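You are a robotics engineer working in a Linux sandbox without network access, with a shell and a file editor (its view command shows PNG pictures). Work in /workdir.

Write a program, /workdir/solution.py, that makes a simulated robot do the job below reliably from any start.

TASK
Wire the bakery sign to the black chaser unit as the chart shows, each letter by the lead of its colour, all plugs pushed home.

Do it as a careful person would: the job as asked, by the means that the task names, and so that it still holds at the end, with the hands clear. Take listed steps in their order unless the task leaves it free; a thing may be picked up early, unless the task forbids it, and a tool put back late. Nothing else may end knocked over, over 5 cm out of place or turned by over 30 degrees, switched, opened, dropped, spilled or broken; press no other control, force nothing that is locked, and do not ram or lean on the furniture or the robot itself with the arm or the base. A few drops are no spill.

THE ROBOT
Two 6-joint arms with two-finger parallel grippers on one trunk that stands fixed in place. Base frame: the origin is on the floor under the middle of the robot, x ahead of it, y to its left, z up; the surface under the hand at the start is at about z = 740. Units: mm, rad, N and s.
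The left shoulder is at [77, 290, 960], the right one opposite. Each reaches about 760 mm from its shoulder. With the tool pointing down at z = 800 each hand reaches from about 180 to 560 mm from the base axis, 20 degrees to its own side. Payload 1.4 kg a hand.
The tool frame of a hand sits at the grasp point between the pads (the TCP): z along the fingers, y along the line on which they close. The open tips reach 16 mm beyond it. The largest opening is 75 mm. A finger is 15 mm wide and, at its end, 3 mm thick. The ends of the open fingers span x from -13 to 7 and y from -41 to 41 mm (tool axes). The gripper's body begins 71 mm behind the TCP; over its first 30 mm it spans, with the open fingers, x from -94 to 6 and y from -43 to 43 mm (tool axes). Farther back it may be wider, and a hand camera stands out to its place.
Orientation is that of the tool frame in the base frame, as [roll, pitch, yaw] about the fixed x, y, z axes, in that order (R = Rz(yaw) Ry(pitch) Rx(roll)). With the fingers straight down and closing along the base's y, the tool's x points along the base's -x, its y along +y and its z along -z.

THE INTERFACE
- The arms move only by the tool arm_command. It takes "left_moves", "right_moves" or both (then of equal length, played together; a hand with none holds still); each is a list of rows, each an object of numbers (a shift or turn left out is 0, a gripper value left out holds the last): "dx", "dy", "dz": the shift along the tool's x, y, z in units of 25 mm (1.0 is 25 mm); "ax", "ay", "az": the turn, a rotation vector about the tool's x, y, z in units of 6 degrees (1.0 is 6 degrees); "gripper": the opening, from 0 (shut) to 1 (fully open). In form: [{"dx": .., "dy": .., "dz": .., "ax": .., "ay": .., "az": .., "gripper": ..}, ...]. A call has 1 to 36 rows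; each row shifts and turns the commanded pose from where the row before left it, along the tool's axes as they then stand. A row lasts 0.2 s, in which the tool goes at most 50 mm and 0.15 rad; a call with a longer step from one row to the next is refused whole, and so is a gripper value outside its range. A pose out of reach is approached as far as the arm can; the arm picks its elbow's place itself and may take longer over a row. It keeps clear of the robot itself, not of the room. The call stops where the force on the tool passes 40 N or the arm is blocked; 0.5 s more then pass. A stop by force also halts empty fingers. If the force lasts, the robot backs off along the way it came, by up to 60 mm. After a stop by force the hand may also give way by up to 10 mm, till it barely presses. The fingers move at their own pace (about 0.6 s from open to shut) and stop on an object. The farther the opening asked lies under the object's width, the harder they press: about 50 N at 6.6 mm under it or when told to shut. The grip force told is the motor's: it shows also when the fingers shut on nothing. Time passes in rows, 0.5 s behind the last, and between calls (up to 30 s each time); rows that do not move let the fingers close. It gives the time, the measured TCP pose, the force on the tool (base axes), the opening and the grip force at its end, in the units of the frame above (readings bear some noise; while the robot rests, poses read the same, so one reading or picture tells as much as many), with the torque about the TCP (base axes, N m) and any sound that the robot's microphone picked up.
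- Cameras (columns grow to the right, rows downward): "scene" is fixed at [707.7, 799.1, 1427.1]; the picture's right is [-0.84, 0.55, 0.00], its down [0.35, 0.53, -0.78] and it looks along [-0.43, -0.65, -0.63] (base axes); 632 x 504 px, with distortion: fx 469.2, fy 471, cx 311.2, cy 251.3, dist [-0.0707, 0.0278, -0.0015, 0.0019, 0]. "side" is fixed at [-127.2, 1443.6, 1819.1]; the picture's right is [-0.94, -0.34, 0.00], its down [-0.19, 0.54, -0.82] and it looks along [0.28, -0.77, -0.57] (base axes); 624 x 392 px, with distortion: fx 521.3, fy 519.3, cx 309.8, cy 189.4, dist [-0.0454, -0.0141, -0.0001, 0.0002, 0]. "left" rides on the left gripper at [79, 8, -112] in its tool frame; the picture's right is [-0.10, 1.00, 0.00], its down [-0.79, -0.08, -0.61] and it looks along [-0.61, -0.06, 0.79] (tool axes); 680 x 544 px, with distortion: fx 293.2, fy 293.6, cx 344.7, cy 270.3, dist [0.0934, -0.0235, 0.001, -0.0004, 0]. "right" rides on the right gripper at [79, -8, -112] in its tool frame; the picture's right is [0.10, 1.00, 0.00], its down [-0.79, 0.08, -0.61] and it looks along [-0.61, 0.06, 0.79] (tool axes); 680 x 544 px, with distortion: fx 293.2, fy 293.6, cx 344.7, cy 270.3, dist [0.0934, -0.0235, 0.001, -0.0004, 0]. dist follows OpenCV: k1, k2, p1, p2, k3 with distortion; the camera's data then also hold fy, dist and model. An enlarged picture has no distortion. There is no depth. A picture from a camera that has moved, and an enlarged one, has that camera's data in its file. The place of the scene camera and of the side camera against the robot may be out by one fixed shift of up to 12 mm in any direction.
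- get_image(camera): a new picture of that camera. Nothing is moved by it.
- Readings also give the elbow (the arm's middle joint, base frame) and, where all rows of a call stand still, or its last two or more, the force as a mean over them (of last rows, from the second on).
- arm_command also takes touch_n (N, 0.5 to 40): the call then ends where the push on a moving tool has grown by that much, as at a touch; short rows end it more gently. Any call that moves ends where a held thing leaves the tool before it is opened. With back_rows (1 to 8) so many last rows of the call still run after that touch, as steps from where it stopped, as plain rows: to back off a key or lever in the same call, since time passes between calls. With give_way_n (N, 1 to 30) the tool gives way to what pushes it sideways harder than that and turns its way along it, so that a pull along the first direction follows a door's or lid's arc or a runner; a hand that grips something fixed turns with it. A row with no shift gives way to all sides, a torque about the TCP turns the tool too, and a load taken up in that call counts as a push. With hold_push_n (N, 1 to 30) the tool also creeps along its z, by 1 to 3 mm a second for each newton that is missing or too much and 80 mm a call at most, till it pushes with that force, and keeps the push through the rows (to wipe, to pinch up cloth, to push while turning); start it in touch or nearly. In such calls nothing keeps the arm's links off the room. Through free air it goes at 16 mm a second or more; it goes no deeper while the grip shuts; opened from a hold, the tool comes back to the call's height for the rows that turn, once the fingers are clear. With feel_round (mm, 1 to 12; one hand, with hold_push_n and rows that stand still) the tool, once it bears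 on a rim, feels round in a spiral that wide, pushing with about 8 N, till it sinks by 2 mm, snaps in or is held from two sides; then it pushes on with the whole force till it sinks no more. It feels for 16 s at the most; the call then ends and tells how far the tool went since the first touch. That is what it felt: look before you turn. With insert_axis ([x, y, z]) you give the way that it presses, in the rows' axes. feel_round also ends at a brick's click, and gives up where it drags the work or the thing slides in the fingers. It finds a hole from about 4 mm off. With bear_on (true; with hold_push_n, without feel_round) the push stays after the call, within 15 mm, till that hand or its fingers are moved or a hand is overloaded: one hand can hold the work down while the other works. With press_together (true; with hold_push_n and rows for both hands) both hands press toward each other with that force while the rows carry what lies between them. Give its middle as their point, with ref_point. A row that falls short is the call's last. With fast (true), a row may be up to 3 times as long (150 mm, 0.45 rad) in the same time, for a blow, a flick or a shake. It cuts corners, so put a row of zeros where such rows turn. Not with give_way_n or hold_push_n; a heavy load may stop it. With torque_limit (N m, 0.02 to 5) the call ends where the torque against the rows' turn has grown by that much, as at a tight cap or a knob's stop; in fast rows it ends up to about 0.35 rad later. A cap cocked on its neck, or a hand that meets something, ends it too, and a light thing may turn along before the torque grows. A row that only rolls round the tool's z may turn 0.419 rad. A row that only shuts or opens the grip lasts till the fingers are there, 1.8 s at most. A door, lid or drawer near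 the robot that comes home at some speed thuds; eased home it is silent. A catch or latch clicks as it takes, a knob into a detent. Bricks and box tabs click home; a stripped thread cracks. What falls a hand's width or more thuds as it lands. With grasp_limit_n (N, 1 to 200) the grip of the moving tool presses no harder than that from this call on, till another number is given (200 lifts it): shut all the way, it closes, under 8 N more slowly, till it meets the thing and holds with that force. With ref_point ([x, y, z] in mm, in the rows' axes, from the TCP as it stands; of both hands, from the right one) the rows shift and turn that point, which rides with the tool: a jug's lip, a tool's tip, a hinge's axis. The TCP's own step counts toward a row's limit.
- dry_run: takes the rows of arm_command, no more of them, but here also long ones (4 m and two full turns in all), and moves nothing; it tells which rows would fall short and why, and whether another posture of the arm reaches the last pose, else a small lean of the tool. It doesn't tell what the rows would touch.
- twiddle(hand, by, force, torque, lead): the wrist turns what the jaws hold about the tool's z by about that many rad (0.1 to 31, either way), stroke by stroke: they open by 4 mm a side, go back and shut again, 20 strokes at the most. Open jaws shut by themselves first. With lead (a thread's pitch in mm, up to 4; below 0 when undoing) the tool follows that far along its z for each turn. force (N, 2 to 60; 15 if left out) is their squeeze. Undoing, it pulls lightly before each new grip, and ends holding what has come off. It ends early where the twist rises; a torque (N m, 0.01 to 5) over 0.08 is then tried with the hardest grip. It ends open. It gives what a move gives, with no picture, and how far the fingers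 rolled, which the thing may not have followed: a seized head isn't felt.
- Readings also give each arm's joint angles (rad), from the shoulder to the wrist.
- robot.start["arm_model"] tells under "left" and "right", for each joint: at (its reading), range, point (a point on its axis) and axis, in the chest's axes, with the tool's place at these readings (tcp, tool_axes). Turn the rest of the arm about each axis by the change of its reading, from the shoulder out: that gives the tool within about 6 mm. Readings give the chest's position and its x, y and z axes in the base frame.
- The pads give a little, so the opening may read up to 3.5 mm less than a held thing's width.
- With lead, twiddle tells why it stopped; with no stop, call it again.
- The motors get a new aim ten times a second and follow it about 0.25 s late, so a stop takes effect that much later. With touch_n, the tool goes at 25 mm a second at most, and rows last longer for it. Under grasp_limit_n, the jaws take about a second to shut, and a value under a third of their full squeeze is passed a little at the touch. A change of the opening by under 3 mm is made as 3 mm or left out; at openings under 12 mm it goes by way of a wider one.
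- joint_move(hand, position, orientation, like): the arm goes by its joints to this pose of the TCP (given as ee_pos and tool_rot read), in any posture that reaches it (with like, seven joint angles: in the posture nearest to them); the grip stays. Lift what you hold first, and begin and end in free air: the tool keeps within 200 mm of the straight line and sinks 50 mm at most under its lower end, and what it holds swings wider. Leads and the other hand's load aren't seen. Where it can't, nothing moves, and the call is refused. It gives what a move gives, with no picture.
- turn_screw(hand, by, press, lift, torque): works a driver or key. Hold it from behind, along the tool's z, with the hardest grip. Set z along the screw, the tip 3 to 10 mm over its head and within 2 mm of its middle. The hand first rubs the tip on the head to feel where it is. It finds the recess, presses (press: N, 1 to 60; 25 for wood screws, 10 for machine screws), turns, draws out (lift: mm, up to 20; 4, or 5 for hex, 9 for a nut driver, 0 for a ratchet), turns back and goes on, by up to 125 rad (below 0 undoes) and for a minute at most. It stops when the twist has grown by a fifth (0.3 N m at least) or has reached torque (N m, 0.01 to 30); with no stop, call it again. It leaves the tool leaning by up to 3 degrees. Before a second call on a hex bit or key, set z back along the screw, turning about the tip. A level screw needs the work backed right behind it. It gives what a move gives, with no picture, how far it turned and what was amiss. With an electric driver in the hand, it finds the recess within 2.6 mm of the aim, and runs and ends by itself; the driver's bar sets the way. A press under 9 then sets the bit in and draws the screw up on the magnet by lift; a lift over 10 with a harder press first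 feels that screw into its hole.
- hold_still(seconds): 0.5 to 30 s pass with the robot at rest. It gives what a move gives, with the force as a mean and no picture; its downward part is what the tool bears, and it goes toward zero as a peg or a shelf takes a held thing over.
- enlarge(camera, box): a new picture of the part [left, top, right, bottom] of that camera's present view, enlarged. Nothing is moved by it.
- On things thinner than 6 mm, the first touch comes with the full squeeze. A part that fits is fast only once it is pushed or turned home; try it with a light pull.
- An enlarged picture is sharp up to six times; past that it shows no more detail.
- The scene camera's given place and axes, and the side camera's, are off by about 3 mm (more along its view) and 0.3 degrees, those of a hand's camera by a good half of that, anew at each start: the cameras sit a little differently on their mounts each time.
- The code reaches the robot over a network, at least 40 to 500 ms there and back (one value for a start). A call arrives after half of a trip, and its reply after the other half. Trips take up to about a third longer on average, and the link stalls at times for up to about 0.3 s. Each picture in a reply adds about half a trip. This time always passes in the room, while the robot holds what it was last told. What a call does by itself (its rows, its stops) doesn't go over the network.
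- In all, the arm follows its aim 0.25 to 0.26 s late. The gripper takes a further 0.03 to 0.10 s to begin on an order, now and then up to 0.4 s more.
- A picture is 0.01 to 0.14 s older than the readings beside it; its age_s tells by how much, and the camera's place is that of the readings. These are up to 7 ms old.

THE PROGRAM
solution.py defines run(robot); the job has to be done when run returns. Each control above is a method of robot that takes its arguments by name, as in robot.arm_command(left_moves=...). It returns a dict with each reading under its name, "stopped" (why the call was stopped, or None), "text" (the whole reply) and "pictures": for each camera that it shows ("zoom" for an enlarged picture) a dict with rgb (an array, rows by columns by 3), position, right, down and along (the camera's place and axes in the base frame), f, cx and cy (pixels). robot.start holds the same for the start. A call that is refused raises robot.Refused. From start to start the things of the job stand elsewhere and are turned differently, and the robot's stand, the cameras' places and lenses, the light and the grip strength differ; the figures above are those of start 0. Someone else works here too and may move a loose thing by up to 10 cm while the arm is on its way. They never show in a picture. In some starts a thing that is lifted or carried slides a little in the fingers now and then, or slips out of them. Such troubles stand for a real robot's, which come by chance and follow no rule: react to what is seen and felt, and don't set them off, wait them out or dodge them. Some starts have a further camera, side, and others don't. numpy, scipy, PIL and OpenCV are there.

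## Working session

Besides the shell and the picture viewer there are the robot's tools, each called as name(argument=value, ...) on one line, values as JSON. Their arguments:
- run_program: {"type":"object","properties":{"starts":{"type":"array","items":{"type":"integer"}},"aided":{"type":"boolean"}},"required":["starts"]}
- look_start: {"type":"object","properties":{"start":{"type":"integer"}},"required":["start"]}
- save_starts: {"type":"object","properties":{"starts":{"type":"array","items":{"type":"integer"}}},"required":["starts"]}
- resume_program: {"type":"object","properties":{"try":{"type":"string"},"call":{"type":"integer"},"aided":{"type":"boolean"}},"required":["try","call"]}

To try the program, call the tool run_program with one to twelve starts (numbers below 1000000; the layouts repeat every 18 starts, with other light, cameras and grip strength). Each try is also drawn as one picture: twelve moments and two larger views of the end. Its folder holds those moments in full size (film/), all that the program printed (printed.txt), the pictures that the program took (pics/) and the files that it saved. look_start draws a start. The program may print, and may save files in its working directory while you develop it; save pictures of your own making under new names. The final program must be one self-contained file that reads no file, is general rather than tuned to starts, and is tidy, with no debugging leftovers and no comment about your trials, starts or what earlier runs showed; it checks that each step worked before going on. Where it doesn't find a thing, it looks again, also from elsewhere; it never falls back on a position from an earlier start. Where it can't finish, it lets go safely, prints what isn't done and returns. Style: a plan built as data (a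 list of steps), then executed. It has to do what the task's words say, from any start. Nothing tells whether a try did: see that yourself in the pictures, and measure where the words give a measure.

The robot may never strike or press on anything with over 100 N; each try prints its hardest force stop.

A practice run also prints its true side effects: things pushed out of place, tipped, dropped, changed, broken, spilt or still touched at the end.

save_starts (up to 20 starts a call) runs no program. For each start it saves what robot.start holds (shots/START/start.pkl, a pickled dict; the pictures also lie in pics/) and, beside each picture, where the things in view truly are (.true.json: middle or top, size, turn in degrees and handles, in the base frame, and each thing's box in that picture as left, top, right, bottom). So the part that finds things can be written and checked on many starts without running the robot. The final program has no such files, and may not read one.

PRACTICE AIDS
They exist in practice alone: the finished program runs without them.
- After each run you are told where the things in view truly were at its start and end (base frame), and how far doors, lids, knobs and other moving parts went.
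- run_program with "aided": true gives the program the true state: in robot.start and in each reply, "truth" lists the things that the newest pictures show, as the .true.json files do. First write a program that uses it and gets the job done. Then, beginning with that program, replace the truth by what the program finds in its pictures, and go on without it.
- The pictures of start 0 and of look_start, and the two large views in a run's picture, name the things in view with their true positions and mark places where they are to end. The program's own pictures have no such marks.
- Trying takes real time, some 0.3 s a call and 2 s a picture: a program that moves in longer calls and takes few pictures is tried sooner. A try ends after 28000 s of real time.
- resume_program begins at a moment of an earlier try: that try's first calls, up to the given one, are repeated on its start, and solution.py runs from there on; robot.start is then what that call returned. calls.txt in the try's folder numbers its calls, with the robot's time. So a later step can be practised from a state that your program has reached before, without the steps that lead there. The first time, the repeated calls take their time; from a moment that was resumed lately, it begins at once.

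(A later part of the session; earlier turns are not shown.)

```bash
cd /workdir; cat src/10_base.py src/20_marks.py
```

```text
import cv2
import numpy as np
from scipy.ndimage import gaussian_filter1d
from scipy.spatial.transform import Rotation

X, Y, Z = np.eye(3)
TABLE = 740.0
SIDE = {"left": 1, "right": -1}

# The rig's frame lies amid the chaser's sockets: x toward the sign, y toward socket 1, z up.
CHASER_TOP = 36.0
SIGN_FACE = 174.4
CHASER_SOCKETS = np.array([[0, 100 - 40 * k, 0] for k in range(6)], float)
SIGN_SOCKETS = np.array([[SIGN_FACE, 205 - 82 * k, -7.2] for k in range(6)], float)
DIGITS = np.array([[-27.57, 100.2, 0], [-27.13, 60.09, 0], [-26.81, 19.44, 0],
                   [-26.88, -20.49, 0], [-26.5, -59.77, 0], [-26.82, -99.43, 0]])
DIGIT_AREAS = np.array([106.5, 126.9, 125.8, 124.5, 138.6, 138.2])
MARKS = np.vstack([DIGITS, CHASER_SOCKETS, SIGN_SOCKETS])


class Trouble(Exception):
    """A step did not come off."""


# ---------------------------------------------------------------- geometry

def unit(v):
    return np.asarray(v, float) / np.linalg.norm(v)


def turn(vector):
    return cv2.Rodrigues(np.asarray(vector, float))[0]


def turn_of(matrix):
    return Rotation.from_matrix(matrix[:3, :3]).as_rotvec()


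def frame(position=(0, 0, 0), axes=np.eye(3)):
    pose = np.eye(4)
    pose[:3, :3], pose[:3, 3] = axes, position
    return pose


def inv(pose):
    return frame(-pose[:3, 3] @ pose[:3, :3], pose[:3, :3].T)


def apply(pose, points):
    return np.asarray(points, float) @ pose[:3, :3].T + pose[:3, 3]


def about(point, spin, shift=(0, 0, 0)):
    """The motion that turns by the vector spin about a point and then shifts."""
    axes = turn(spin)
    return frame(point - axes @ point + shift, axes)


def moved(pose, shift):
    return frame(pose[:3, 3] + shift, pose[:3, :3])


def squared(columns):
    u, _, v = np.linalg.svd(np.array(columns, float).T)
    return u @ v


def hand_pose(position, yaw=0.0, tilt=0.0, roll=0.0):
    """Fingers down, then leant forward by tilt and turned about the vertical by yaw (degrees)."""
    axes = Rotation.from_euler("ZYX", [yaw, -tilt, roll], degrees=True).as_matrix()
    return frame(position, axes @ np.diag([-1.0, 1.0, -1.0]))


def between(a, b, share):
    axes = a[:3, :3] @ turn(share * turn_of(inv(a) @ b))
    return frame(a[:3, 3] + share * (b[:3, 3] - a[:3, 3]), axes)


def apart(a, b):
    """The distance in mm and the angle in degrees between two poses."""
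    return np.linalg.norm(a[:3, 3] - b[:3, 3]), np.degrees(np.linalg.norm(turn_of(inv(a) @ b)))


def heading(vector):
    return np.degrees(np.arctan2(vector[1], vector[0]))


def wrapped(degrees):
    return (degrees + 180) % 360 - 180


def disc(radius):
    return cv2.getStructuringElement(cv2.MORPH_ELLIPSE, (2 * int(radius) + 1,) * 2)


class View:
    """A picture with its camera, whose pose has the axes right, down and along."""

    def __init__(self, picture):
        self.rgb = picture["rgb"]
        self.lens = np.array([[picture["f"], 0, picture["cx"]],
                              [0, picture.get("fy", picture["f"]), picture["cy"]], [0, 0, 1.0]])
        self.dist = np.array(picture.get("dist", np.zeros(5)), float)
        self.told = frame(picture["position"], squared([picture[k] for k in ("right", "down", "along")]))
        self.pose = self.told

    def pixels(self, points, pose=None):
        q = apply(inv(self.pose if pose is None else pose), points)
        depth = np.maximum(q[..., 2], 1e-3)
        x, y = q[..., 0] / depth, q[..., 1] / depth
        r = np.minimum(x * x + y * y, 3.0)
        k1, k2, p1, p2 = self.dist[:4]
        k = 1 + k1 * r + k2 * r * r
        u = x * k + 2 * p1 * x * y + p2 * (r + 2 * x * x)
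        v = y * k + p1 * (r + 2 * y * y) + 2 * p2 * x * y
        return np.stack([u * self.lens[0, 0] + self.lens[0, 2], v * self.lens[1, 1] + self.lens[1, 2]], -1)

    def rays(self, pixels):
        flat = cv2.undistortPoints(np.asarray(pixels, float).reshape(-1, 1, 2), self.lens, self.dist).reshape(-1, 2)
        return np.c_[flat, np.ones(len(flat))] @ self.pose[:3, :3].T

    def shows(self, points, margin=0):
        uv = self.pixels(points)
        return ((uv >= margin) & (uv <= np.array(self.rgb.shape[1::-1]) - 1 - margin)).all(-1)

    def flat(self, middle, across, down, half_width, half_height, step, image=None):
        """The picture drawn on a plane, and the place of each of its pixels."""
        u = np.arange(-half_width, half_width + step / 2, step)
        v = np.arange(-half_height, half_height + step / 2, step)
        places = middle + u[None, :, None] * across + v[:, None, None] * down
        table = np.clip(self.pixels(places), -9, 9999).astype(np.float32)
        drawn = cv2.remap(self.rgb if image is None else image, table, None, cv2.INTER_LINEAR)
        return drawn.astype(np.float32), places


# ---------------------------------------------------------------- the marks on the chaser and the sign

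def blobs(mask, places):
    """The middle, area, width and height of each patch of a mask on a plane."""
    count, _, stats, middles = cv2.connectedComponentsWithStats(mask.astype(np.uint8))
    origin = places[0, 0]
    across, down = places[0, 1] - origin, places[1, 0] - origin
    step = np.linalg.norm(across)
    return [(origin + across * middles[i, 0] + down * middles[i, 1],
             stats[i, 4] * step ** 2, stats[i, 2] * step, stats[i, 3] * step) for i in range(1, count)]


def find_digits(view, rig, reach):
    step = 0.4 if reach < 50 else 0.6
    image, places = view.flat(apply(rig, DIGITS.mean(0)), rig[:3, 1], rig[:3, 0], 115 + reach, 14 + reach, step)
    grey = image.min(2)
    ground = cv2.morphologyEx(grey, cv2.MORPH_OPEN, disc(4.5 / step))
    peak = cv2.dilate(grey, disc(5 / step))
    mask = (grey > (ground + peak) / 2) & (peak - ground > 60) & (ground < 0.65 * peak)
    return [b for b in blobs(mask, places) if 50 < b[1] < 220 and 7 < b[2] < 24 and 12 < b[3] < 30]


def find_ring(view, place, rig, reach):
    step = 0.15
    image, places = view.flat(place, rig[:3, 1], rig[:3, 0], reach + 5, reach + 5, step)
    k = int(5 / step)
    radius = np.hypot(*np.mgrid[-k:k + 1, -k:k + 1]) * step
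    ring = np.exp(-((radius - 3.6) / 0.45) ** 2).astype(np.float32)
    band = ((radius > 2.4) & (radius < 5)).astype(np.float32)
    match = cv2.matchTemplate(image.mean(2), ring, cv2.TM_CCOEFF_NORMED, mask=band)
    match = np.nan_to_num(match, posinf=0, neginf=0)
    i, j = np.unravel_index(match.argmax(), match.shape)
    inside = 0 < i < len(match) - 1 and 0 < j < len(match) - 1
    return places[i + k, j + k] if inside and 0.55 < match[i, j] <= 1 else None


def find_holes(view, rig, reach):
    step = 0.4
    image, places = view.flat(apply(rig, SIGN_SOCKETS.mean(0)), rig[:3, 1], Z, 215 + reach, 10 + reach, step)
    grey = cv2.GaussianBlur(image.mean(2), (0, 0), 1)
    ground = cv2.morphologyEx(grey, cv2.MORPH_CLOSE, disc(6 / step))
    deepest = cv2.erode(grey, disc(4 / step))
    mask = (grey < (ground + deepest) / 2) & (deepest < 0.72 * ground)
    return [b for b in blobs(mask, places)
            if 15 < b[1] < 50 and 4 < b[2] < 11 and 4 < b[3] < 11 and b[1] > 0.55 * b[2] * b[3]]


def pair_up(found, row, reach):
    """Which patches answer to which marks of a row that may lie up to reach off."""
    best, best_score = [], -1
    places = np.array([b[0] for b in found])
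    for place in places:
        for anchor in row:
            shift = place - anchor
            if np.linalg.norm(shift) > reach:
                continue
            gaps = np.linalg.norm(places[None] - (row + shift)[:, None], axis=2)
            allowed = 3 + (0.2 if reach > 50 else 0.1) * np.linalg.norm(row - anchor, axis=1)
            pairs = [(k, found[gaps[k].argmin()]) for k in range(len(row)) if gaps[k].min() < min(allowed[k], 18)]
            score = len(pairs) - 0.9 * np.linalg.norm(shift) / reach
            if score > best_score:
                best, best_score = pairs, score
    return best


def find_marks(view, rig, reach):
    """The marks that a view shows, as {index in MARKS: pixel}."""
    places, fine, seen = apply(rig, MARKS), reach < 10, {}
    for k, blob in pair_up(find_digits(view, rig, reach), places[:6], reach):
        if not fine or abs(blob[1] / DIGIT_AREAS[k] - 1) < 0.15:
            seen[k] = blob[0]
    for k, blob in pair_up(find_holes(view, rig, reach), places[12:], reach):
        seen[12 + k] = blob[0]
    for k in range(6, 12):
        if fine and view.shows(places[k], 10):
            ring = find_ring(view, places[k], rig, 3)
            if ring is not None:
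                seen[k] = ring
    return {k: view.pixels(place) for k, place in seen.items() if view.shows(place, 4)}


def find_rig(view, guess):
    """The rig's rough pose from the chaser's six digits, or None."""
    pairs = pair_up(find_digits(view, guess, 170), apply(guess, DIGITS), 190)
    if len(pairs) < 6:
        return None
    places = np.array([blob[0] for _, blob in pairs])
    along = places[0] - places[-1]
    if np.abs(np.cross(places - places.mean(0), unit(along))).max() > 3:
        return None
    axes = turn(Z * np.radians(heading(along) - 90))
    return frame(places.mean(0) - axes @ DIGITS.mean(0), axes)


def mark_misses(view, pose, rig, marks):
    """How far the marks lie from where a camera pose puts them, and how that changes with a motion of the camera."""
    places = apply(rig, MARKS[list(marks)])
    at = view.pixels(places, pose)
    steps = np.diag([1e-4] * 3 + [1e-2] * 3)
    slopes = [(view.pixels(places, about(pose[:3, 3], s[:3], s[3:]) @ pose) - at).ravel() / s.max() for s in steps]
    return (np.array(list(marks.values())) - at).ravel(), np.array(slopes).T


def fit_camera(view, start, rig, marks, spread):
    """The camera pose near start that fits the marks, and the marks that agree with it."""
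    if not marks:
        return start, marks
    motion, pose = np.zeros(6), start
    for scale in (30, 10, 3, 1, 0.5, 0.5, 0.5):
        miss, slopes = mark_misses(view, pose, rig, marks)
        far = np.repeat(np.linalg.norm(miss.reshape(-1, 2), axis=1), 2)
        weight = 1 / (1 + (far / scale) ** 2) / 0.25 ** 2
        normal = slopes.T @ (slopes * weight[:, None]) + np.diag(spread ** -2.0)
        motion += np.linalg.solve(normal, slopes.T @ (weight * miss) - motion / spread ** 2)
        pose = about(start[:3, 3], motion[:3], motion[3:]) @ start
    return pose, {k: uv for (k, uv), miss in zip(marks.items(), far[::2]) if miss < 1.2}
```

```bash
cd /workdir; cat src/30_arm.py
```

```text
# ---------------------------------------------------------------- an arm, and how its true pose differs from its readings

OFFSET_SPREAD = np.radians([1.3, 0.5, 0.6, 2.0, 2.0, 2.0])
SAG = np.array([0, 0.0008, 0, 0.009, 0.008, 0])
SAG_SPREAD = np.array([0, 0.0005, 0.001, 0.003, 0.005, 0])
PLAY = np.array([0.002] * 3 + [0.5] * 3)
UNKNOWNS = 48
STIFFNESS = np.array([80, 80, 80, 10, 10, 10.0])
SLACK = np.radians([0.25, 0.55, 0.35, 0.4, 0.38, 0.3])


class Arm:
    """One arm's readings and chain. Its errors are six numbers a joint, the joints' sag and the camera's seat."""

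    def __init__(self, name, start):
        model = start["arm_model"][name]
        self.name, self.side = name, SIDE[name]
        self.used = [i for i, axis in enumerate(model["axis"]) if np.any(axis)]
        chest = frame(start["chest position"], squared(start["chest axes"]))
        self.rest = np.array(model["at"])[self.used]
        self.limits = np.array(model["range"])[self.used]
        self.points = apply(chest, np.array(model["point"])[self.used])
        self.axes = np.array([chest[:3, :3] @ unit(model["axis"][i]) for i in self.used])
        self.tool = chest @ frame(model["tcp"], squared(model["tool_axes"]))
        self.base = self.points[0]
        self.errors = np.zeros(UNKNOWNS)
        self.read(start)
        self.aim, self.bias = self.joints, np.zeros(6)
        self.eye = inv(self.told) @ View(start["pictures"][name]).told

    def read(self, reply):
        axes = Rotation.from_euler("xyz", reply[self.name + "_tool_rot"]).as_matrix()
        self.told = frame(reply[self.name + "_ee_pos"], axes)
        self.joints = np.array(reply[self.name + "_joint angles"])[self.used]
        finer = self.solve(self.told, margin=-0.1)
        self.joints = self.joints if finer is None else finer
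        self.width = reply[self.name + "_grip_width"]
        self.force = np.array(reply[self.name + "_ft_force"])

    def chain(self, joints):
        """The tool's pose, and each joint's point and axes (the first is the one it turns about)."""
        motion, points, bases = np.eye(4), [], []
        for point, axis, angle in zip(self.points, self.axes, joints - self.rest):
            other = unit(np.cross(axis, X if abs(axis[2]) > 0.7 else Z))
            points.append(apply(motion, point))
            bases.append(np.array([axis, other, np.cross(axis, other)]) @ motion[:3, :3].T)
            motion = motion @ about(point, axis * angle)
        return motion @ self.tool, np.array(points), np.array(bases)

    def slopes(self, joints, point=(0, 0, 0)):
        """How a point of the tool moves (mm) and the tool turns with each joint."""
        tool, points, bases = self.chain(joints)
        return np.vstack([np.cross(bases[:, 0], apply(tool, point) - points).T, bases[:, 0].T])

    def solve(self, target, joints=None, margin=0.0):
        """Joint angles that reach a pose, or None."""
        joints = self.joints if joints is None else joints
        low, high = self.limits[:, 0] + margin, self.limits[:, 1] - margin
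        last = np.inf
        for count in range(40):
            tool, points, bases = self.chain(joints)
            miss = np.r_[(target[:3, 3] - tool[:3, 3]) / 200, turn_of(target @ inv(tool))]
            size = np.linalg.norm(miss)
            if size < 2e-4:
                return joints
            if count > 8 and size > 0.98 * last:
                break
            slopes = np.vstack([np.cross(bases[:, 0], tool[:3, 3] - points).T / 200, bases[:, 0].T])
            step = slopes.T @ np.linalg.solve(slopes @ slopes.T + 1e-3 * np.eye(6), miss)
            joints, last = np.clip(joints + step * min(1, 0.5 / (np.abs(step).max() + 1e-9)), low, high), size
        return None

    def error_motions(self, joints):
        """For each joint its point, its usual sag, and what one unit of each unknown does there."""
        tool, points, bases = self.chain(joints)
        masses = [(1, 1.47, points[1:3].mean(0)), (2, 0.98, points[2:4].mean(0)), (3, 0.47, points[3:5].mean(0)),
                  (4, 0.4, points[5]), (5, 0.8, apply(tool, [-38, 0, -95]))]
        parts = []
        for j, (point, base) in enumerate(zip(points, bases)):
            lever = sum(mass * (place - point) for link, mass, place in masses if link >= j)
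            torque = 9.81e-3 * np.cross(lever, -Z) @ base[0]
            built = 1.0 if j < 5 else 0.0
            effect = np.zeros((6, UNKNOWNS))
            effect[:3, 6 * j:6 * j + 3] = base.T * [OFFSET_SPREAD[j], 0.003 * built, 0.003 * built]
            effect[3:, 6 * j + 3:6 * j + 6] = base.T * 0.8 * built
            effect[:3, 36 + j] = base[0] * torque * SAG_SPREAD[j]
            parts.append((point, np.r_[base[0] * torque * SAG[j], 0, 0, 0], effect))
        return parts

    def error(self, parts):
        """The motion that takes the tool from where it is read to where it is."""
        total = np.eye(4)
        for point, usual, effect in parts:
            motion = usual + effect @ self.errors
            total = total @ about(point, motion[:3], motion[3:])
        return total

    @property
    def seat(self):
        return frame(self.errors[45:] * 1.5, turn(self.errors[42:45] * 0.003))

    @property
    def pose(self):
        return self.error(self.error_motions(self.joints)) @ self.told

    def camera(self, view):
        """The pose of this hand's camera at a view, and how it changes with each unknown."""
        pose = self.error(view.parts) @ view.told @ self.seat
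        slopes = np.zeros((6, UNKNOWNS))
        for point, _, effect in view.parts:
            slopes[:3] += effect[:3]
            slopes[3:] += effect[3:] + np.cross(effect[:3].T, pose[:3, 3] - point).T
        slopes[:3, 42:45] = pose[:3, :3] * 0.003
        slopes[3:, 45:] = pose[:3, :3] * 1.5
        return pose, slopes

    def joints_for(self, target, joints=None):
        """What the joints have to read for the tool to be at a pose, or None."""
        joints = self.joints if joints is None else joints
        for _ in range(3):
            last, joints = joints, self.solve(inv(self.error(self.error_motions(joints))) @ target, joints)
            if joints is None or np.abs(joints - last).max() < 0.01:
                break
        return joints


def rows_through(poses, step, swing, grip=None):
    """The rows that lead straight from each pose to the next, at most step mm and swing rad at a time."""
    rows = []
    for a, b in zip(poses, poses[1:]):
        distance, angle = apart(a, b)
        count = max(1, int(np.ceil(max(distance / step, np.radians(angle) / swing))))
        for i in range(count):
            change = inv(between(a, b, i / count)) @ between(a, b, (i + 1) / count)
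            values = np.r_[change[:3, 3] / 25, np.degrees(turn_of(change)) / 6]
            rows.append(dict(zip(("dx", "dy", "dz", "ax", "ay", "az"), map(float, values))))
    if grip is not None:
        rows[0]["gripper"] = float(np.clip(grip / 75, 0, 1))
    return rows


class Cell:
    """The robot at its bench: it moves, looks, and keeps the rig's pose and the arms' errors up to date."""

    def __init__(self, robot):
        self.robot = robot
        self.arms = {name: Arm(name, robot.start) for name in SIDE}
        self.rig = None
        self.sightings = []
        self.doubt = np.eye(4 + 2 * UNKNOWNS) * 1.0

    def command(self, arm, rows, aim=None, **options):
        """Runs rows that end at the joint angles aim, and tells whether they did."""
        for i in range(0, len(rows), 36):
            self.reply = self.robot.arm_command(**{arm.name + "_moves": rows[i:i + 36]}, **options)
            for each in self.arms.values():
                each.read(self.reply)
            if self.reply["stopped"] or "out of reach" in self.reply["text"]:
                arm.aim = arm.joints
                return False
        arm.aim = arm.aim if aim is None else aim
        return True

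    def go(self, arm, *targets, step=30, swing=0.12, grip=None, push=None, point=(0, 0, 0), **options):
        """Moves the tool through poses in one call. The command leads each joint by its slack, and by what
        it will yield to a push (N, at a point of the tool)."""
        joints, lead, aims = arm.joints, arm.aim - arm.joints, [arm.aim]
        way = np.zeros(6)
        for target in targets:
            last, joints = joints, arm.joints_for(target, joints)
            if joints is None:
                raise Trouble("a pose is out of the %s arm's reach" % arm.name)
            change = joints - last
            if np.abs(change).max() > 0.2:
                before = arm.solve(between(arm.chain(joints)[0], arm.chain(last)[0], 0.2), joints)
                change = change if before is None else joints - before
            way = np.where(np.abs(change) > 0.0012, np.sign(change), way)
            lead = np.where(way != 0, arm.bias + way * SLACK, np.clip(lead, arm.bias - SLACK, arm.bias + SLACK))
            yielding = 0 if push is None else arm.slopes(joints, point)[:3].T @ push / 1000 / STIFFNESS
            aims.append(np.clip(joints + lead + yielding, arm.limits[:, 0], arm.limits[:, 1]))
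        rows = rows_through([arm.chain(aim)[0] for aim in aims], step, swing, grip)
        done = self.command(arm, rows, aims[-1], **options)
        if done and push is None:
            arm.bias = arm.bias + 0.7 * np.abs(way) * np.clip(joints - arm.joints, -0.03, 0.03)
        return done

    def settle(self, arm, target, within=1.0, degrees=1.0, tries=4, point=(0, 0, 0)):
        """Nudges the tool until a point that rides with it is where the target has it."""
        for _ in range(tries):
            now = arm.pose
            if np.linalg.norm(apply(now, point) - apply(target, point)) < within and apart(now, target)[1] < degrees:
                return True
            self.go(arm, target, step=10)
        return np.linalg.norm(apply(arm.pose, point) - apply(target, point)) < 2 * within

    def grip(self, arm, width, **options):
        self.command(arm, [{"gripper": float(np.clip(width / 75, 0, 1))}, {}], **options)

    def look(self, arm, box=None):
        """A picture by a hand's camera, enlarged to a box if one is given, with the camera's true pose."""
        if box is None:
            view = View(self.robot.get_image(camera=arm.name)["pictures"][arm.name])
        else:
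            view = View(self.robot.enlarge(camera=arm.name, box=[int(v) for v in box])["pictures"]["zoom"])
        view.arm, view.parts = arm, arm.error_motions(arm.joints)
        view.pose = arm.camera(view)[0]
        return view

    def sight(self, view, rough=False):
        """Fits a view to the marks that it shows and learns from them. Gives their number."""
        start = view.arm.camera(view)[0]
        view.pose = start
        if rough:
            view.pose, _ = fit_camera(view, start, self.rig, find_marks(view, self.rig, 19), PLAY * 18)
        marks = find_marks(view, self.rig, 6)
        view.pose, marks = fit_camera(view, start, self.rig, marks, PLAY * (18 if rough else 3))
        view.marks = marks
        if len(marks) >= 4:
            self.sightings.append(view)
            self.calibrate()
            view.pose, _ = fit_camera(view, view.arm.camera(view)[0], self.rig, marks, PLAY * 1.5)
        return len(marks)

    def calibrate(self):
        """Least squares for the rig's pose and both arms' errors over all sightings."""
        first = {name: 4 + UNKNOWNS * i for i, name in enumerate(self.arms)}
        for _ in range(2):
            normal = np.diag(np.r_[1e-4, 1e-4, 4.0, 1.0, np.ones(2 * UNKNOWNS)])
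            pull = -np.r_[0, 0, 4.0 * (self.rig[2, 3] - TABLE - CHASER_TOP), 0,
                          np.concatenate([arm.errors for arm in self.arms.values()])]
            for view in self.sightings:
                pose, by_errors = view.arm.camera(view)
                miss, slopes = mark_misses(view, pose, self.rig, view.marks)
                motion = np.zeros((6, len(pull)))
                motion[3:, :3] = -np.eye(3)
                motion[:, 3] = -np.r_[Z, np.cross(Z, pose[:3, 3] - self.rig[:3, 3])]
                motion[:, first[view.arm.name]:first[view.arm.name] + UNKNOWNS] = by_errors
                weight = np.linalg.inv(0.25 ** 2 * np.eye(len(miss)) + (slopes * PLAY ** 2) @ slopes.T)
                if view is not self.sightings[-1]:
                    weight /= max(1.0, miss @ weight @ miss / (len(miss) + 12))
                normal += motion.T @ (slopes.T @ weight @ slopes) @ motion
                pull += motion.T @ (slopes.T @ weight @ miss)
            self.doubt = np.linalg.inv(normal)
            change = self.doubt @ pull
            self.rig = about(self.rig[:3, 3], Z * change[3], change[:3]) @ self.rig
            for name, arm in self.arms.items():
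                arm.errors = arm.errors + change[first[name]:first[name] + UNKNOWNS]

    def at_rig(self, position, yaw=0.0, tilt=0.0, roll=0.0):
        return self.rig @ hand_pose(position, yaw, tilt, roll)

    def park(self, arm):
        home = hand_pose([270, 360 * arm.side, 980])
        above = moved(arm.pose, Z * max(0.0, 930 - arm.pose[2, 3]))
        self.go(arm, above, home, step=40, grip=75)

    def find_rig(self):
        guess = frame([340, 0, TABLE + CHASER_TOP])
        for name, place in (("left", (290, 20, 985)), ("right", (290, -20, 985)),
                            ("left", (370, 110, 970)), ("right", (370, -110, 970))):
            arm = self.arms[name]
            self.go(arm, hand_pose(place), step=40)
            view = self.look(arm)
            self.rig = find_rig(view, guess)
            if self.rig is not None and self.sight(view, rough=True) >= 8:
                return arm
            self.sightings = []
            self.park(arm)
        raise Trouble("the chaser is not to be seen")

    def tour(self, arm):
        """Shows the rig to a hand's camera from many postures."""
        s = arm.side
        stops = [((-10, 40, 170), 0, 12, 0), ((0, -30, 100), 0, 25, 0), ((20, 0, 90), -45, 35, 0),
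                 ((20, 60, 130), 35, 10, 0), ((0, 150, 150), 0, 10, -22), ((10, 170, 110), -50, 35, 0),
                 ((40, 250, 130), -75, 25, 0), ((0, 300, 190), -35, 10, 0)]
        for count, ((x, y, z), yaw, tilt, roll) in enumerate(stops):
            self.go(arm, self.at_rig([x, s * y, z], s * yaw, tilt, s * roll), step=40)
            self.sight(self.look(arm), rough=count < 5)
```

```bash
cd /workdir; cat src/40_plug.py dev.py e7.py replay.py
```

```text
# ---------------------------------------------------------------- a plug, and its pose from its outline

# A plug's frame lies amid its body: x toward the pin, y and z across the flats.
BODY = np.array([14.0, 6.5, 6.5])
ROUNDING = 2.0
PIN_END, PIN_RADIUS, PIN_NOSE = 23.5, 2.75, 1.8
RELIEF_END, RELIEF_RADII = -23.0, (4.0, 2.8)
CORNERS = np.array([[i, j, k] for i in (-1, 1) for j in (-1, 1) for k in (-1, 1)], float)


def units(vectors):
    return vectors / np.linalg.norm(vectors, axis=-1, keepdims=True)


def behind_body(points, eye, margin):
    """Whether the line of sight through each point crosses the plug's body (all in the plug's frame)."""
    rays = points - eye
    rays = np.where(np.abs(rays) < 1e-9, 1e-9, rays)
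    a, b = (-BODY - margin - eye) / rays, (BODY + margin - eye) / rays
    return np.minimum(a, b).max(-1) < np.maximum(a, b).min(-1)


def outline(eye):
    """Points of a plug's outline as seen from eye, their outward normals, and which of them are the pin's."""
    corners = CORNERS * (BODY - ROUNDING)
    sight = unit(-eye)
    across = unit(np.cross(sight, np.eye(3)[np.abs(sight).argmin()]))
    drawn = (corners - eye) @ np.array([across, np.cross(sight, across)]).T / ((corners - eye) @ sight)[:, None]
    ring = corners[cv2.convexHull(drawn.astype(np.float32), returnPoints=False).ravel()]
    ahead = np.roll(ring, -1, 0)
    sides = units(np.cross(ahead - ring, ring - eye))
    sides *= np.sign((sides * ring).sum(1))[:, None]
    points, normals = [], []
    for a, b, normal, before in zip(ring, ahead, sides, np.roll(sides, 1, 0)):
        shares = np.linspace(0, 1, int(np.linalg.norm(np.cross(b - a, sight)) / 1.2) + 2)
        for place, out in [(a, unit(normal + before))] + [(a + share * (b - a), normal) for share in shares]:
            place = place + ROUNDING * out
            stem = units(np.cross(X, eye)) @ place
            if abs(out[0]) < 0.3 or abs(stem) > (PIN_RADIUS if place[0] > 0 else RELIEF_RADII[0]) + 0.6:
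                points.append(place)
                normals.append(out)
    body = len(points)
    side = unit(np.cross(X, eye))
    for sign in (-1, 1):
        for x in np.arange(RELIEF_END + 1, -BODY[0], 1.2):
            points.append(X * x + sign * side * np.interp(-x, (BODY[0], -RELIEF_END), RELIEF_RADII))
            normals.append(sign * side)
    relief = len(points)
    for sign in (-1, 1):
        for x in np.arange(BODY[0] + 1, PIN_END - 1.5, 1.0):
            points.append(X * x + sign * side * PIN_RADIUS)
            normals.append(sign * side)
    out = unit(np.cross(side, X * PIN_END - eye))
    out *= np.sign(out[0])
    for swing in (-0.5, -0.25, 0, 0.25, 0.5):
        normal = unit(out + swing * side)
        points.append(X * (PIN_END - PIN_RADIUS + PIN_NOSE * 0.5) + normal * (PIN_RADIUS - PIN_NOSE * 0.5)
                      + (normal - X * normal[0]) * PIN_NOSE * 0.5)
        normals.append(normal)
    points, normals, index = np.array(points), np.array(normals), np.arange(len(points))
    free = (index < body) | ~behind_body(points, eye, 0.0)
    return points[free], normals[free], (index >= relief)[free]


def edge_offsets(view, points, normals, reach):
    """How far along each normal the sharpest edge lies (mm), and how sharp it is."""
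    rays = points - view.pose[:3, 3]
    pixel = np.linalg.norm(rays.mean(0)) / view.lens[0, 0]
    steps = np.arange(-reach - 3 * pixel, reach + 3 * pixel, pixel / 2)
    along = units(np.cross(normals, rays))
    lines = 0
    for shift in (-0.3, 0, 0.3):
        places = (points + shift * along)[:, None] + steps[None, :, None] * normals[:, None]
        lines = lines + cv2.remap(view.rgb, view.pixels(places).astype(np.float32), None, cv2.INTER_LINEAR,
                                  borderMode=cv2.BORDER_REPLICATE).astype(np.float32) / 3
    slope = np.linalg.norm(gaussian_filter1d(lines, 2.4, axis=1, order=1), axis=2)
    slope /= np.sqrt(gaussian_filter1d(lines.mean(2), 4, axis=1) + 20)
    best = (slope * np.exp(-0.5 * (steps / reach) ** 2))[:, 1:-1].argmax(1) + 1
    a, b, c = (slope[np.arange(len(best)), best + k] for k in (-1, 0, 1))
    fraction = np.clip((a - c) / np.minimum(2 * (a - 2 * b + c), -1e-6), -1, 1)
    return steps[best] + fraction * pixel / 2, b * view.shows(points, 4)


def fit_plug(views, guess, spread, hidden=None, reaches=(2.5, 1.5, 1.0, 0.6, 0.4, 0.4), start=None):
    """The plug's pose that fits the edges in some views, and the share of its outline that was found."""
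    pose = guess if start is None else start
    for reach in reaches:
        slopes, misses, weights = [], [], []
        for view in views:
            points, normals, _ = outline(apply(inv(pose), view.pose[:3, 3]))
            if hidden is not None:
                seen = ~hidden(apply(pose, points))
                points, normals = points[seen], normals[seen]
            offsets, sharp = edge_offsets(view, apply(pose, points), normals @ pose[:3, :3].T, reach)
            slopes.append(np.c_[np.cross(points, normals), normals])
            misses.append(offsets)
            weights.append(np.clip((sharp - 0.04) / 0.15, 0, 1))
        slopes, misses, weights = np.vstack(slopes), np.concatenate(misses), np.concatenate(weights)
        gone = np.r_[turn_of(inv(guess) @ pose), apply(inv(guess), pose[:3, 3])]
        change = np.zeros(6)
        for scale in (1.0, 0.5, 0.25, 0.2, 0.2):
            trust = weights / (1 + ((misses - slopes @ change) / (scale * reach)) ** 2) / (0.3 * reach) ** 2
            change = np.linalg.solve(slopes.T @ (slopes * trust[:, None]) + np.diag(spread ** -2.0),
                                     slopes.T @ (trust * misses) - gone / spread ** 2)
        pose = pose @ frame(change[3:], turn(change[:3]))
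    return pose, np.mean((weights > 0.2) & (np.abs(misses - slopes @ change) < 0.25))



# ---- development only
import pickle, time as _time, traceback as _tb
np.set_printoptions(precision=1, suppress=True, linewidth=200)
_LOG = []
RESUME = None
def log(*a):
    _LOG.append('%4d ' % len(REC.calls) + ' '.join(('%.2f' % x if isinstance(x, float) else str(x)) for x in a))
def _pack(r):
    r = dict(r)
    if r.get('pictures'): r['pictures'] = {c: dict(p, rgb=None, png=cv2.imencode('.png', p['rgb'])[1]) for c, p in r['pictures'].items()}
    return r
def _unpack(r):
    r = dict(r)
    if r.get('pictures'): r['pictures'] = {c: dict(p, rgb=cv2.imdecode(p['png'], 1)) for c, p in r['pictures'].items()}
    return r
class Recorder:
    def __init__(s, robot):
        s._r = robot; s.start = robot.start; s.Refused = robot.Refused; s.calls = []; s.old = []; s.time = 0
        if RESUME:
            d = pickle.load(open('/workdir/runs/%s/rec.pkl' % RESUME[0], 'rb')); s.start = d['start']; s.old = d['calls'][:RESUME[1]]
        s.truth = s.start.get('truth')
    def __getattr__(s, name):
        def call(**k):
            if len(s.calls) < len(s.old):
                n, k, r = s.old[len(s.calls)]
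                assert n == name, 'replay diverged at %d: %s, not %s' % (len(s.calls) + 1, name, n)
                s.calls.append((n, k, r)); r = _unpack(r)
            else:
                r = getattr(s._r, name)(**k)
                s.calls.append((name, k, _pack(r)))
            if r.get('truth') and r.get('pictures'): s.truth = r['truth']
            if 'time' in r: s.time = r['time']
            if r.get('stopped'): log('   [stopped: %s]' % r['stopped'])
            for line in r.get('text', '').split('\n'):
                if 'time' in r and line.split(':')[0] not in ('time', 'chest position', 'chest axes', 'stopped') and not line.startswith(('left_', 'right_', 'hardest press', 'stops so far', 'stopped in')) and 'joints allow' not in line: log('   [%s]' % line[:300])
            return r
        return call
    def save(s):
        pickle.dump(dict(start=s.start, calls=s.calls), open('rec.pkl', 'wb'))
        open('log.txt', 'w').write('\n'.join(_LOG) + '\n')
def wrap(fn):
    def run(robot):
        rec = Recorder(robot); globals()['REC'] = rec
        try: fn(rec)
        except Exception:
            log(_tb.format_exc()); print(_tb.format_exc()[-600:])
        finally: rec.save()
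    return run
def true_plugs(colour):
    return sorted([t for t in REC.truth if t['name'] == colour + ' barrel plug'], key=lambda t: t['centre'][0])
def box_round(view, point, mm):
    uv = view.pixels(point); half = max(57, mm * view.lens[0, 0] / np.linalg.norm(point - view.pose[:3, 3]))
    return [uv[0] - half, uv[1] - half * .8, uv[0] + half, uv[1] + half * .8]
def zoom(c, arm, point, mm):
    v = View(REC.start['pictures'][arm.name]); v.pose = arm.pose @ arm.eye @ arm.seat
    b = np.clip(box_round(v, np.array(point, float), mm), 0, [679, 543, 679, 543])
    return c.look(arm, b)
def aim(arm, eye, at, up=Z):
    """tool pose whose camera is at eye and looks at a point (12 degrees above the fingertips in the picture)"""
    z = unit(np.array(at, float) - eye); x = unit(np.cross(up, z)); y = np.cross(z, x)
    return frame(eye, np.array([x, y, z]).T) @ frame((0, 0, 0), turn(X * -0.35)) @ inv(arm.eye)
def st(arm, tag=''):
    p = arm.pose; e = Rotation.from_matrix(p[:3, :3] @ np.diag([-1., 1, -1])).as_euler('ZYX', degrees=True)
    log(tag, arm.name, p[:3, 3], e * [1, -1, 1], 'F', arm.force, 'w', arm.width)
def zoomplug(c, arm, pose, pad=7):
    v = View(REC.start['pictures'][arm.name]); v.pose = arm.pose @ arm.eye @ arm.seat
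    uv = v.pixels(apply(pose, CORNERS * [23.5 + pad, 6.5 + pad, 6.5 + pad]))
    return c.look(arm, np.clip(np.r_[uv.min(0), uv.max(0)], 0, [679, 543, 679, 543]))
def held(x, z, g):
    g = np.radians(g); a = np.array([np.sin(g), 0, np.cos(g)]); return frame([x, 0, z], np.array([a, Y, np.cross(a, Y)]).T)
def in_hand(c, arm, H, wide=False):
    T = arm.pose; v = zoomplug(c, arm, T @ H, 12 if wide else 6)
    def hidden(P): q = apply(inv(T), P); return (q[:, 0] < 7) & (q[:, 2] < 17) & (np.abs(q[:, 1]) > 5)
    starts = [H] if not wide else [about(np.array([-3, 0, 11.]), Y * np.radians(d)) @ H @ frame([s, 0, 0]) for d in (-30, -15, 0, 15, 30, 45, 60) for s in (-4, 0, 4)]
    pose, q = max((fit_plug([v], T @ S, np.array((.02, .2, .03, 3, .7, 3)), hidden, reaches=(3, 2.5, 1.5, 1, .6, .4, .4)) for S in starts), key=lambda r: r[1]); H = inv(T) @ pose
    log('in hand', H[:3, 3], float(np.degrees(np.arctan2(H[0, 0], H[2, 0]))), float(np.degrees(H[1, 0])), float(q)); return H
def begin(robot):
    c = Cell(robot)
    for a in c.arms.values(): c.park(a)
    first = c.find_rig()
    for a in [first] + [a for a in c.arms.values() if a is not first]:
        c.tour(a); c.park(a)
    return c, c.arms['left'], c.arms['right']
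RESUME = ('011_start0', 40)
def main(robot):
    c, L, R = begin(robot)
    P = frame([316, 290.5, 746.5], turn(Z * np.radians(184)))
    H = held(3, 11, 90)
    def G(P): return hand_pose(P[:3, 3], heading(P[:3, 0]) + 180) @ frame(-H[:3, 3])
    c.go(L, moved(G(P), Z * 25), grip=32)
    v = zoomplug(c, L, P); P, q = fit_plug([v], P, np.array([.01, .01, .1, 4, 4, .5]), reaches=(5, 3, 2, 1, .6, .4)); log(P[:3, 3], float(q), v.rgb.shape)
    H = held(5, 11, 90)
    c.go(L, moved(G(P), Z * 6), step=8); c.settle(L, G(P)); log(apart(L.pose, G(P)))
    c.grip(L, 0, grasp_limit_n=8); st(L, 'shut')
    c.go(L, moved(G(P), Z * 60), step=15); H = in_hand(c, L, H)
    hold = np.array([-3, 0, 11.])
    def at(x, z, t): return c.at_rig([x, 112, z], 0, t) @ frame(-hold)
    def where(tag): st(L, tag); log('   hold', apply(inv(c.rig) @ L.pose, hold), 'lag', np.degrees(L.aim - L.joints - L.bias), c.reply['left_grasp_force'])
    c.go(L, hand_pose([300, 250, 880], 0, 20), at(78, 50, 28), step=20); c.go(L, at(74, -12, 28), step=15); where('before wall')
    for i in range(2): c.grip(L, 0, grasp_limit_n=1); log(c.reply['left_grasp_force'], L.width, c.reply['time'])
    for x, z, t in ((62, -4, 27), (54, 3, 22), (49, 7, 12), (48, 7, 5)):
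        c.go(L, at(x, z, t), step=3, swing=0.06, push=-X * 2.5, point=hold); where('pivot')
    c.grip(L, 0, grasp_limit_n=200); where('hard')
    c.go(L, at(56, 10, 5), at(56, 70, 10), step=10); H = in_hand(c, L, held(0, 19, 20), True)
    S = c.rig @ frame(CHASER_SOCKETS[3], np.array([-Z, Y, X]).T)
    def T(gap): return S @ frame([-PIN_END - gap, 0, 0]) @ inv(H)
    def tip(): return apply(inv(c.rig) @ L.pose @ H, [PIN_END, 0, 0]) - CHASER_SOCKETS[3]
    c.go(L, T(40), T(15), step=15); log('tip', tip()); log('marks', c.sight(c.look(L))); H = in_hand(c, L, H); log('tip', tip())
    for i in range(3): c.go(L, T(3), step=6); log('tip', tip())
    in_hand(c, L, H); c.look(L)
    c.go(R, aim(R, apply(c.rig, [10, -260, 70]), apply(c.rig, [0, -20, 20]))); zoom(c, R, S[:3, 3] + Z * 20, 45)
run = wrap(main)
import pickle, cv2, numpy as np, importlib.util, sys
class End(BaseException): pass
class Fake:
    class Refused(Exception): pass
    def __init__(s, folder, stop=None):
        d=pickle.load(open(folder+'/rec.pkl','rb')); s.start=d['start']; s.calls=d['calls']; s.i=0; s.stop=stop
    def __getattr__(s,name):
        def call(**k):
            if s.i>=len(s.calls) or (s.stop and s.i>=s.stop): raise End()
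            n,kk,r=s.calls[s.i]; s.i+=1
            if n!=name: print('replay diverged at',s.i,n,name); raise End()
            return unpack(r)
        return call
def unpack(r):
    r=dict(r)
    if r.get('pictures'): r['pictures']={c:dict(p,rgb=cv2.imdecode(p['png'],1)) for c,p in r['pictures'].items()}
    return r
def load(path):
    sp=importlib.util.spec_from_file_location('sol',path); m=importlib.util.module_from_spec(sp); sp.loader.exec_module(m); return m
def views(folder, m, errors=None):
    """All pictures of a run as Views with the arms' state, numbered by call."""
    f=Fake(folder); arms={n:m.Arm(n,f.start) for n in m.SIDE}; out={}
    if errors:
        for n in arms: arms[n].errors=errors[n]
    for i,(n,k,r) in enumerate(f.calls):
        if 'left_ee_pos' in r:
            for a in arms.values(): a.read(r)
        if r.get('pictures') and k.get('camera') in arms:
            r=unpack(r); v=m.View(list(r['pictures'].values())[0]); a=arms[k['camera']]
            v.arm,v.parts=a,a.error_motions(a.joints); v.pose=a.camera(v)[0]; v.truth=r.get('truth'); v.tools={n:b.pose for n,b in arms.items()}; v.width=a.width; v.zoom=n=='enlarge'
            out[i+1]=v
    return out
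def save(name,im): cv2.imwrite(name,np.clip(im,0,255).astype(np.uint8)[...,::-1] if im.ndim==3 else np.clip(im,0,255).astype(np.uint8))
```

```bash
cd /workdir; cat a8.py a9.py a3.py montage.py; ls runs/013_start0 runs/013_start0/pics | head -60; tail -30 runs/013_start0/log.txt
```

```text
import pickle, numpy as np, cv2, replay, montage
from a3 import m, draw, held, errors
V=replay.views('runs/013_start0',m,errors); print([(i,v.zoom) for i,v in V.items() if i>40])
ims=[]
def desc(H): return H[:3,3],round(np.degrees(np.arctan2(H[0,0],H[2,0])),1),round(np.degrees(H[1,0]),1),'tip',m.apply(H,[23.5,0,0])
for i in (48,59,62,66):
    v=V[i]; T=v.tools['left']; res=[]
    for g in (-10,10,30,50,70,90):
        for s in (8,14):
            H=held(-7,12,g)@m.frame([s,0,0]); pose,q=m.fit_plug([v],T@H,np.array([.02,.2,.03,3,.7,3]),None,reaches=(3,2.5,1.5,1,.6,.4,.4)); res.append((q,pose))
    res.sort(key=lambda r:-r[0])
    for q,pose in res[:4]: print(i,round(q,2),*desc(m.inv(T)@pose))
    ims.append(draw(v,res[0][1])[0]); best=res[0][1]
v=V[69]; T=v.tools['left']
def hidden(P): q=m.apply(m.inv(T),P); return (q[:,2]<18)
pose,q=m.fit_plug([v],best,np.array([.1,.1,.1,4,4,4]),hidden,reaches=(5,3,2,1,.6,.5)); print('side',q,*desc(m.inv(T)@pose)); ims.append(draw(v,pose,hidden)[0])
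montage.montage(ims,'v/m.png',3,600,[str(i) for i in range(len(ims))])
import json,glob,cv2,numpy as np
import matplotlib; matplotlib.use('Agg')
import matplotlib.pyplot as plt
fig,ax=plt.subplots(1,2,figsize=(18,9)); T=[]
for s in range(18):
    for cam in ('left','right'):
        f=glob.glob('shots/%d/pics/*%s.png'%(s,cam))[0]; im=cv2.imread(f)[...,::-1].astype(np.float32)[:330]
        r,g,b=im[...,0],im[...,1],im[...,2]
        tan=(r>60)&(b/(g+1)>0.55)&(b/(g+1)<0.83)&(r/(g+1)>1.0)&(r/(g+1)<1.5)&(r<250)
        t=np.median(im[tan],axis=0); T.append(t)
        sm=cv2.GaussianBlur(im,(0,0),1.0); flat=(cv2.dilate(sm,np.ones((3,3)))-cv2.erode(sm,np.ones((3,3)))).max(2)<14
        L=np.log((sm+4)/(t+4)); u=L[...,0]-L[...,1]; v=L[...,2]-L[...,1]
        keep=flat&(sm.max(2)>30)&((np.hypot(u,v)>0.13)|(np.random.rand(*u.shape)<0.02))&((sm.max(2)-sm.min(2)>50)|(np.random.rand(*u.shape)<0.01)|((L[...,1]>0.2)&(np.random.rand(*u.shape)<0.1)))
        ax[0].scatter(u[keep],v[keep],c=sm[keep]/255,s=3); ax[1].scatter(v[keep],L[...,1][keep],c=sm[keep]/255,s=3)
for a in ax: a.set_facecolor((0.75,0.6,0.8)); a.grid()
plt.tight_layout(); plt.savefig('v/m.png',dpi=90); T=np.array(T); print(np.percentile(np.c_[T[:,1],T[:,0]/T[:,1],T[:,2]/T[:,1]],[0,10,50,90,100],axis=0))
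import pickle, numpy as np, cv2, replay, montage
np.set_printoptions(precision=2,suppress=True,linewidth=200)
m=replay.load('core.py'); cal=pickle.load(open('runs/004_start0/cal.pkl','rb')); rig,errors=cal['rig'],cal['errors']
def draw(v,pose,hidden=None):
    im=np.ascontiguousarray(v.rgb[...,::-1]); p,n,pin=m.outline(m.apply(m.inv(pose),v.pose[:3,3]))
    P=m.apply(pose,p); off,sh=m.edge_offsets(v,P,n@pose[:3,:3].T,0.5)
    h=hidden(P) if hidden else np.zeros(len(P),bool)
    for uv,k,hh in zip(v.pixels(P),pin,h): cv2.circle(im,tuple(int(x*8) for x in uv),14,(0,0,255) if hh else (0,255,255),-1,cv2.LINE_AA,3)
    return im,(p,n,pin,off,sh)
def held(x,z,g):
    g=np.radians(g); a=np.array([np.sin(g),0,np.cos(g)]); return m.frame([x,0,z],np.array([a,m.Y,np.cross(a,m.Y)]).T)
if __name__=='__main__':
    ims=[];labs=[]
    V=replay.views('runs/005_start0',m,errors)
    for i in (40,42,44,57,58):
        v=V[i]; g=m.frame([316+(4 if i==57 else 0),290.5,746.5],m.turn(m.Z*np.radians(184)))
        pose,q=m.fit_plug([v],g,np.array([.01,.01,.1,3,3,1.5])); im,d=draw(v,pose); ims.append(im); print(i,pose[:3,3],m.heading(pose[:3,0]),q,np.percentile(d[4],[10,50,90]))
    for f,i,g0 in (('006',55,held(12,10.5,90)),('006',75,held(12,10.5,90)),('007',75,held(12,10.5,90)),('008',75,held(8,22,48))):
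        V=replay.views('runs/%s_start0'%f,m,errors); v=V[i]; T=v.tools['left']
        def hidden(P): q=m.apply(m.inv(T),P); return (q[:,0]<7)&(q[:,2]<17)
        pose,q=m.fit_plug([v],T@g0,np.array([.02,.2,.03,3,1,3]),hidden); im,d=draw(v,pose,hidden); ims.append(im); H=m.inv(T)@pose; print(f,i,H[:3,3],np.degrees(np.arctan2(H[0,0],H[2,0])),np.degrees(H[1,0]),np.degrees(H[1,2]),q)
        if f=='008':
            v2=V[74]; pose2,q=m.fit_plug([v2],pose,np.array([.1,.1,.1,4,4,4]),hidden,reaches=(5,3,2,1,.6,.5)); H=m.inv(T)@pose2; print('side',H[:3,3],np.degrees(np.arctan2(H[0,0],H[2,0])),q); ims.append(draw(v2,pose2,hidden)[0])
    montage.montage(ims,'v/m.png',4,450,[str(i) for i in range(len(ims))])
import sys, cv2, numpy as np
def montage(files, out, cols=3, w=None, labels=None):
    ims=[cv2.imread(f) if isinstance(f,str) else f for f in files]
    ims=[i if i is not None else np.zeros((100,100,3),np.uint8) for i in ims]
    if w: ims=[cv2.resize(i,(w,int(i.shape[0]*w/i.shape[1])),interpolation=cv2.INTER_AREA if w<i.shape[1] else cv2.INTER_CUBIC) for i in ims]
    H=max(i.shape[0] for i in ims); W=max(i.shape[1] for i in ims)
    rows=(len(ims)+cols-1)//cols
    M=np.zeros((rows*H,cols*W,3),np.uint8)
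    for k,i in enumerate(ims):
        r,c=divmod(k,cols); M[r*H:r*H+i.shape[0],c*W:c*W+i.shape[1]]=i
        lab=labels[k] if labels else (files[k][-40:] if isinstance(files[k],str) else str(k))
        cv2.putText(M,lab,(c*W+4,r*H+14),0,0.45,(0,255,255),1)
    cv2.imwrite(out,M)
if __name__=='__main__':
    montage(sys.argv[4:],sys.argv[1],int(sys.argv[2]),int(sys.argv[3]) or None)
runs/013_start0:
calls.txt
film
film.png
log.txt
pics
printed.txt
rec.pkl
solution.py

runs/013_start0/pics:
049_zoom.json
049_zoom.png
059_zoom.json
059_zoom.png
073_zoom.json
073_zoom.png
075_left.json
075_left.png
076_zoom.json
076_zoom.png
081_zoom.json
081_zoom.png
082_left.json
082_left.png
084_zoom.json
084_zoom.png
  40 [315.  289.9 746.3] 0.93 (545, 680, 3)
  45 (np.float64(1.3799243575492048), np.float64(0.2846144619432934))
  46 shut left [322.8 288.5 757.6] [ 3.8  0.4 -0.4] F [-1.9  0.3  2.2] w 12.60
  48 in hand [ 5.9 -0.3 13.3] 95.65 0.88 0.88
  50 before wall left [337.1 158.1 773.7] [ 1.7 28.5 -0.4] F [-0.8 -0.3  2.9] w 12.60
  50    hold [ 74.9 111.7 -10.4] lag [ 0.2  0.7  0.3 -0.3  0.2 -0.4] 10.50
  51 4.90 13.00 64.70
  52 5.40 13.00 65.60
  53 pivot left [324.6 158.  779.1] [ 0.9 26.9 -0.2] F [ 4.2  0.2 -1.7] w 13.00
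  53    hold [ 62.1 111.7  -5.2] lag [ 0.7 -0.5  0.9  3.7 -1.3  0.6] 4.30
  54 pivot left [312.9 159.9 784.9] [ 1.1 21.3  0.4] F [ 1.5 -1.3 -2.9] w 13.00
  54    hold [ 49.7 114.   -0.1] lag [-0.1 -0.6 -0.2  3.3 -1.7 -0. ] 4.90
  55 pivot left [311.3 159.3 792. ] [ 1.3 11.4  0.1] F [-1.3  0.7  0.1] w 13.00
  55    hold [ 46.4 113.3   6. ] lag [ 0.2  0.7  0.1  3.3 -1.4 -0.5] 4.60
  56 pivot left [310.9 159.2 792.9] [1.1 4.4 0.3] F [-2.6  0.6 -0.4] w 13.00
  56    hold [ 44.6 113.3   6.4] lag [-0.   0.8  0.1  3.2 -1.6 -0.5] 4.60
  57 hard left [310.9 159.  793. ] [1.  4.1 0.5] F [-1.9  0.8  0.9] w 11.90
  57    hold [ 44.6 113.1   6.4] lag [-0.1  0.5  0.5  2.7 -1.6 -0.5] 50.00
  59 in hand [-1.9  0.3 18.2] -3.58 -0.38 0.96
  60 tip [ 0.8 -1.2 13.5]
  61 marks 15
  62 in hand [-1.9  0.4 19. ] -4.43 -2.08 1.00
  62 tip [ 1.2 -1.3 12.4]
  63 tip [-0.9  1.6  2.8]
  64 tip [0.9 0.2 4.6]
  65 tip [ 0.7 -1.4  2.9]
  66 in hand [-2.3  0.5 18.6] -3.39 -2.41 1.00
```

View /workdir/shots/0/pics/000_scene.png

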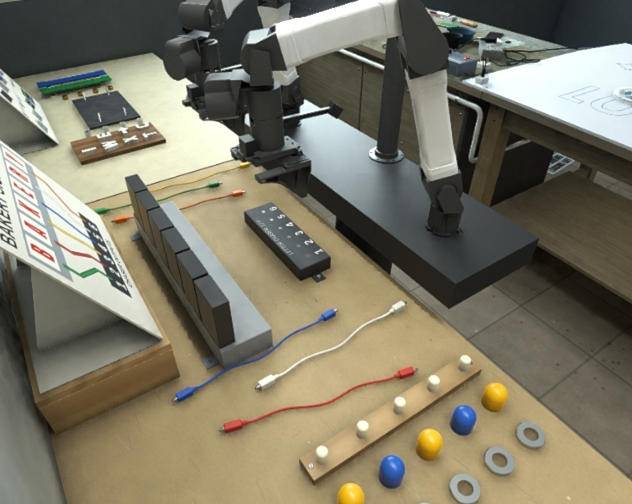

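```bash
cd /workdir; P=runs/013_start0/pics; python3 montage.py v/m.png 3 560 $P/049_zoom.png $P/059_zoom.png $P/073_zoom.png $P/081_zoom.png $P/082_left.png $P/084_zoom.png; cat runs/013_start0/calls.txt | tail -35 | cut -c1-150
```

```text
35 41.7 s get_image
36 43.8 s arm_command
37 43.9 s get_image
38 46.0 s arm_command
39 48.2 s arm_command
40 48.2 s enlarge
41 51.6 s arm_command
42 52.4 s arm_command
43 53.2 s arm_command
44 54.0 s arm_command
45 54.7 s arm_command
46 57.6 s arm_command
47 59.2 s arm_command
48 59.3 s enlarge
49 62.1 s arm_command
50 63.7 s arm_command
51 64.7 s arm_command
52 65.6 s arm_command
53 68.4 s arm_command
54 69.8 s arm_command
55 71.1 s arm_command
56 72.3 s arm_command
57 73.3 s arm_command
58 75.9 s arm_command
59 75.9 s enlarge
60 79.5 s arm_command
61 79.6 s get_image
62 79.8 s enlarge
63 80.8 s arm_command
64 81.6 s arm_command
65 82.4 s arm_command
66 82.4 s enlarge
67 82.6 s get_image
68 86.4 s arm_command
69 86.5 s enlarge
```

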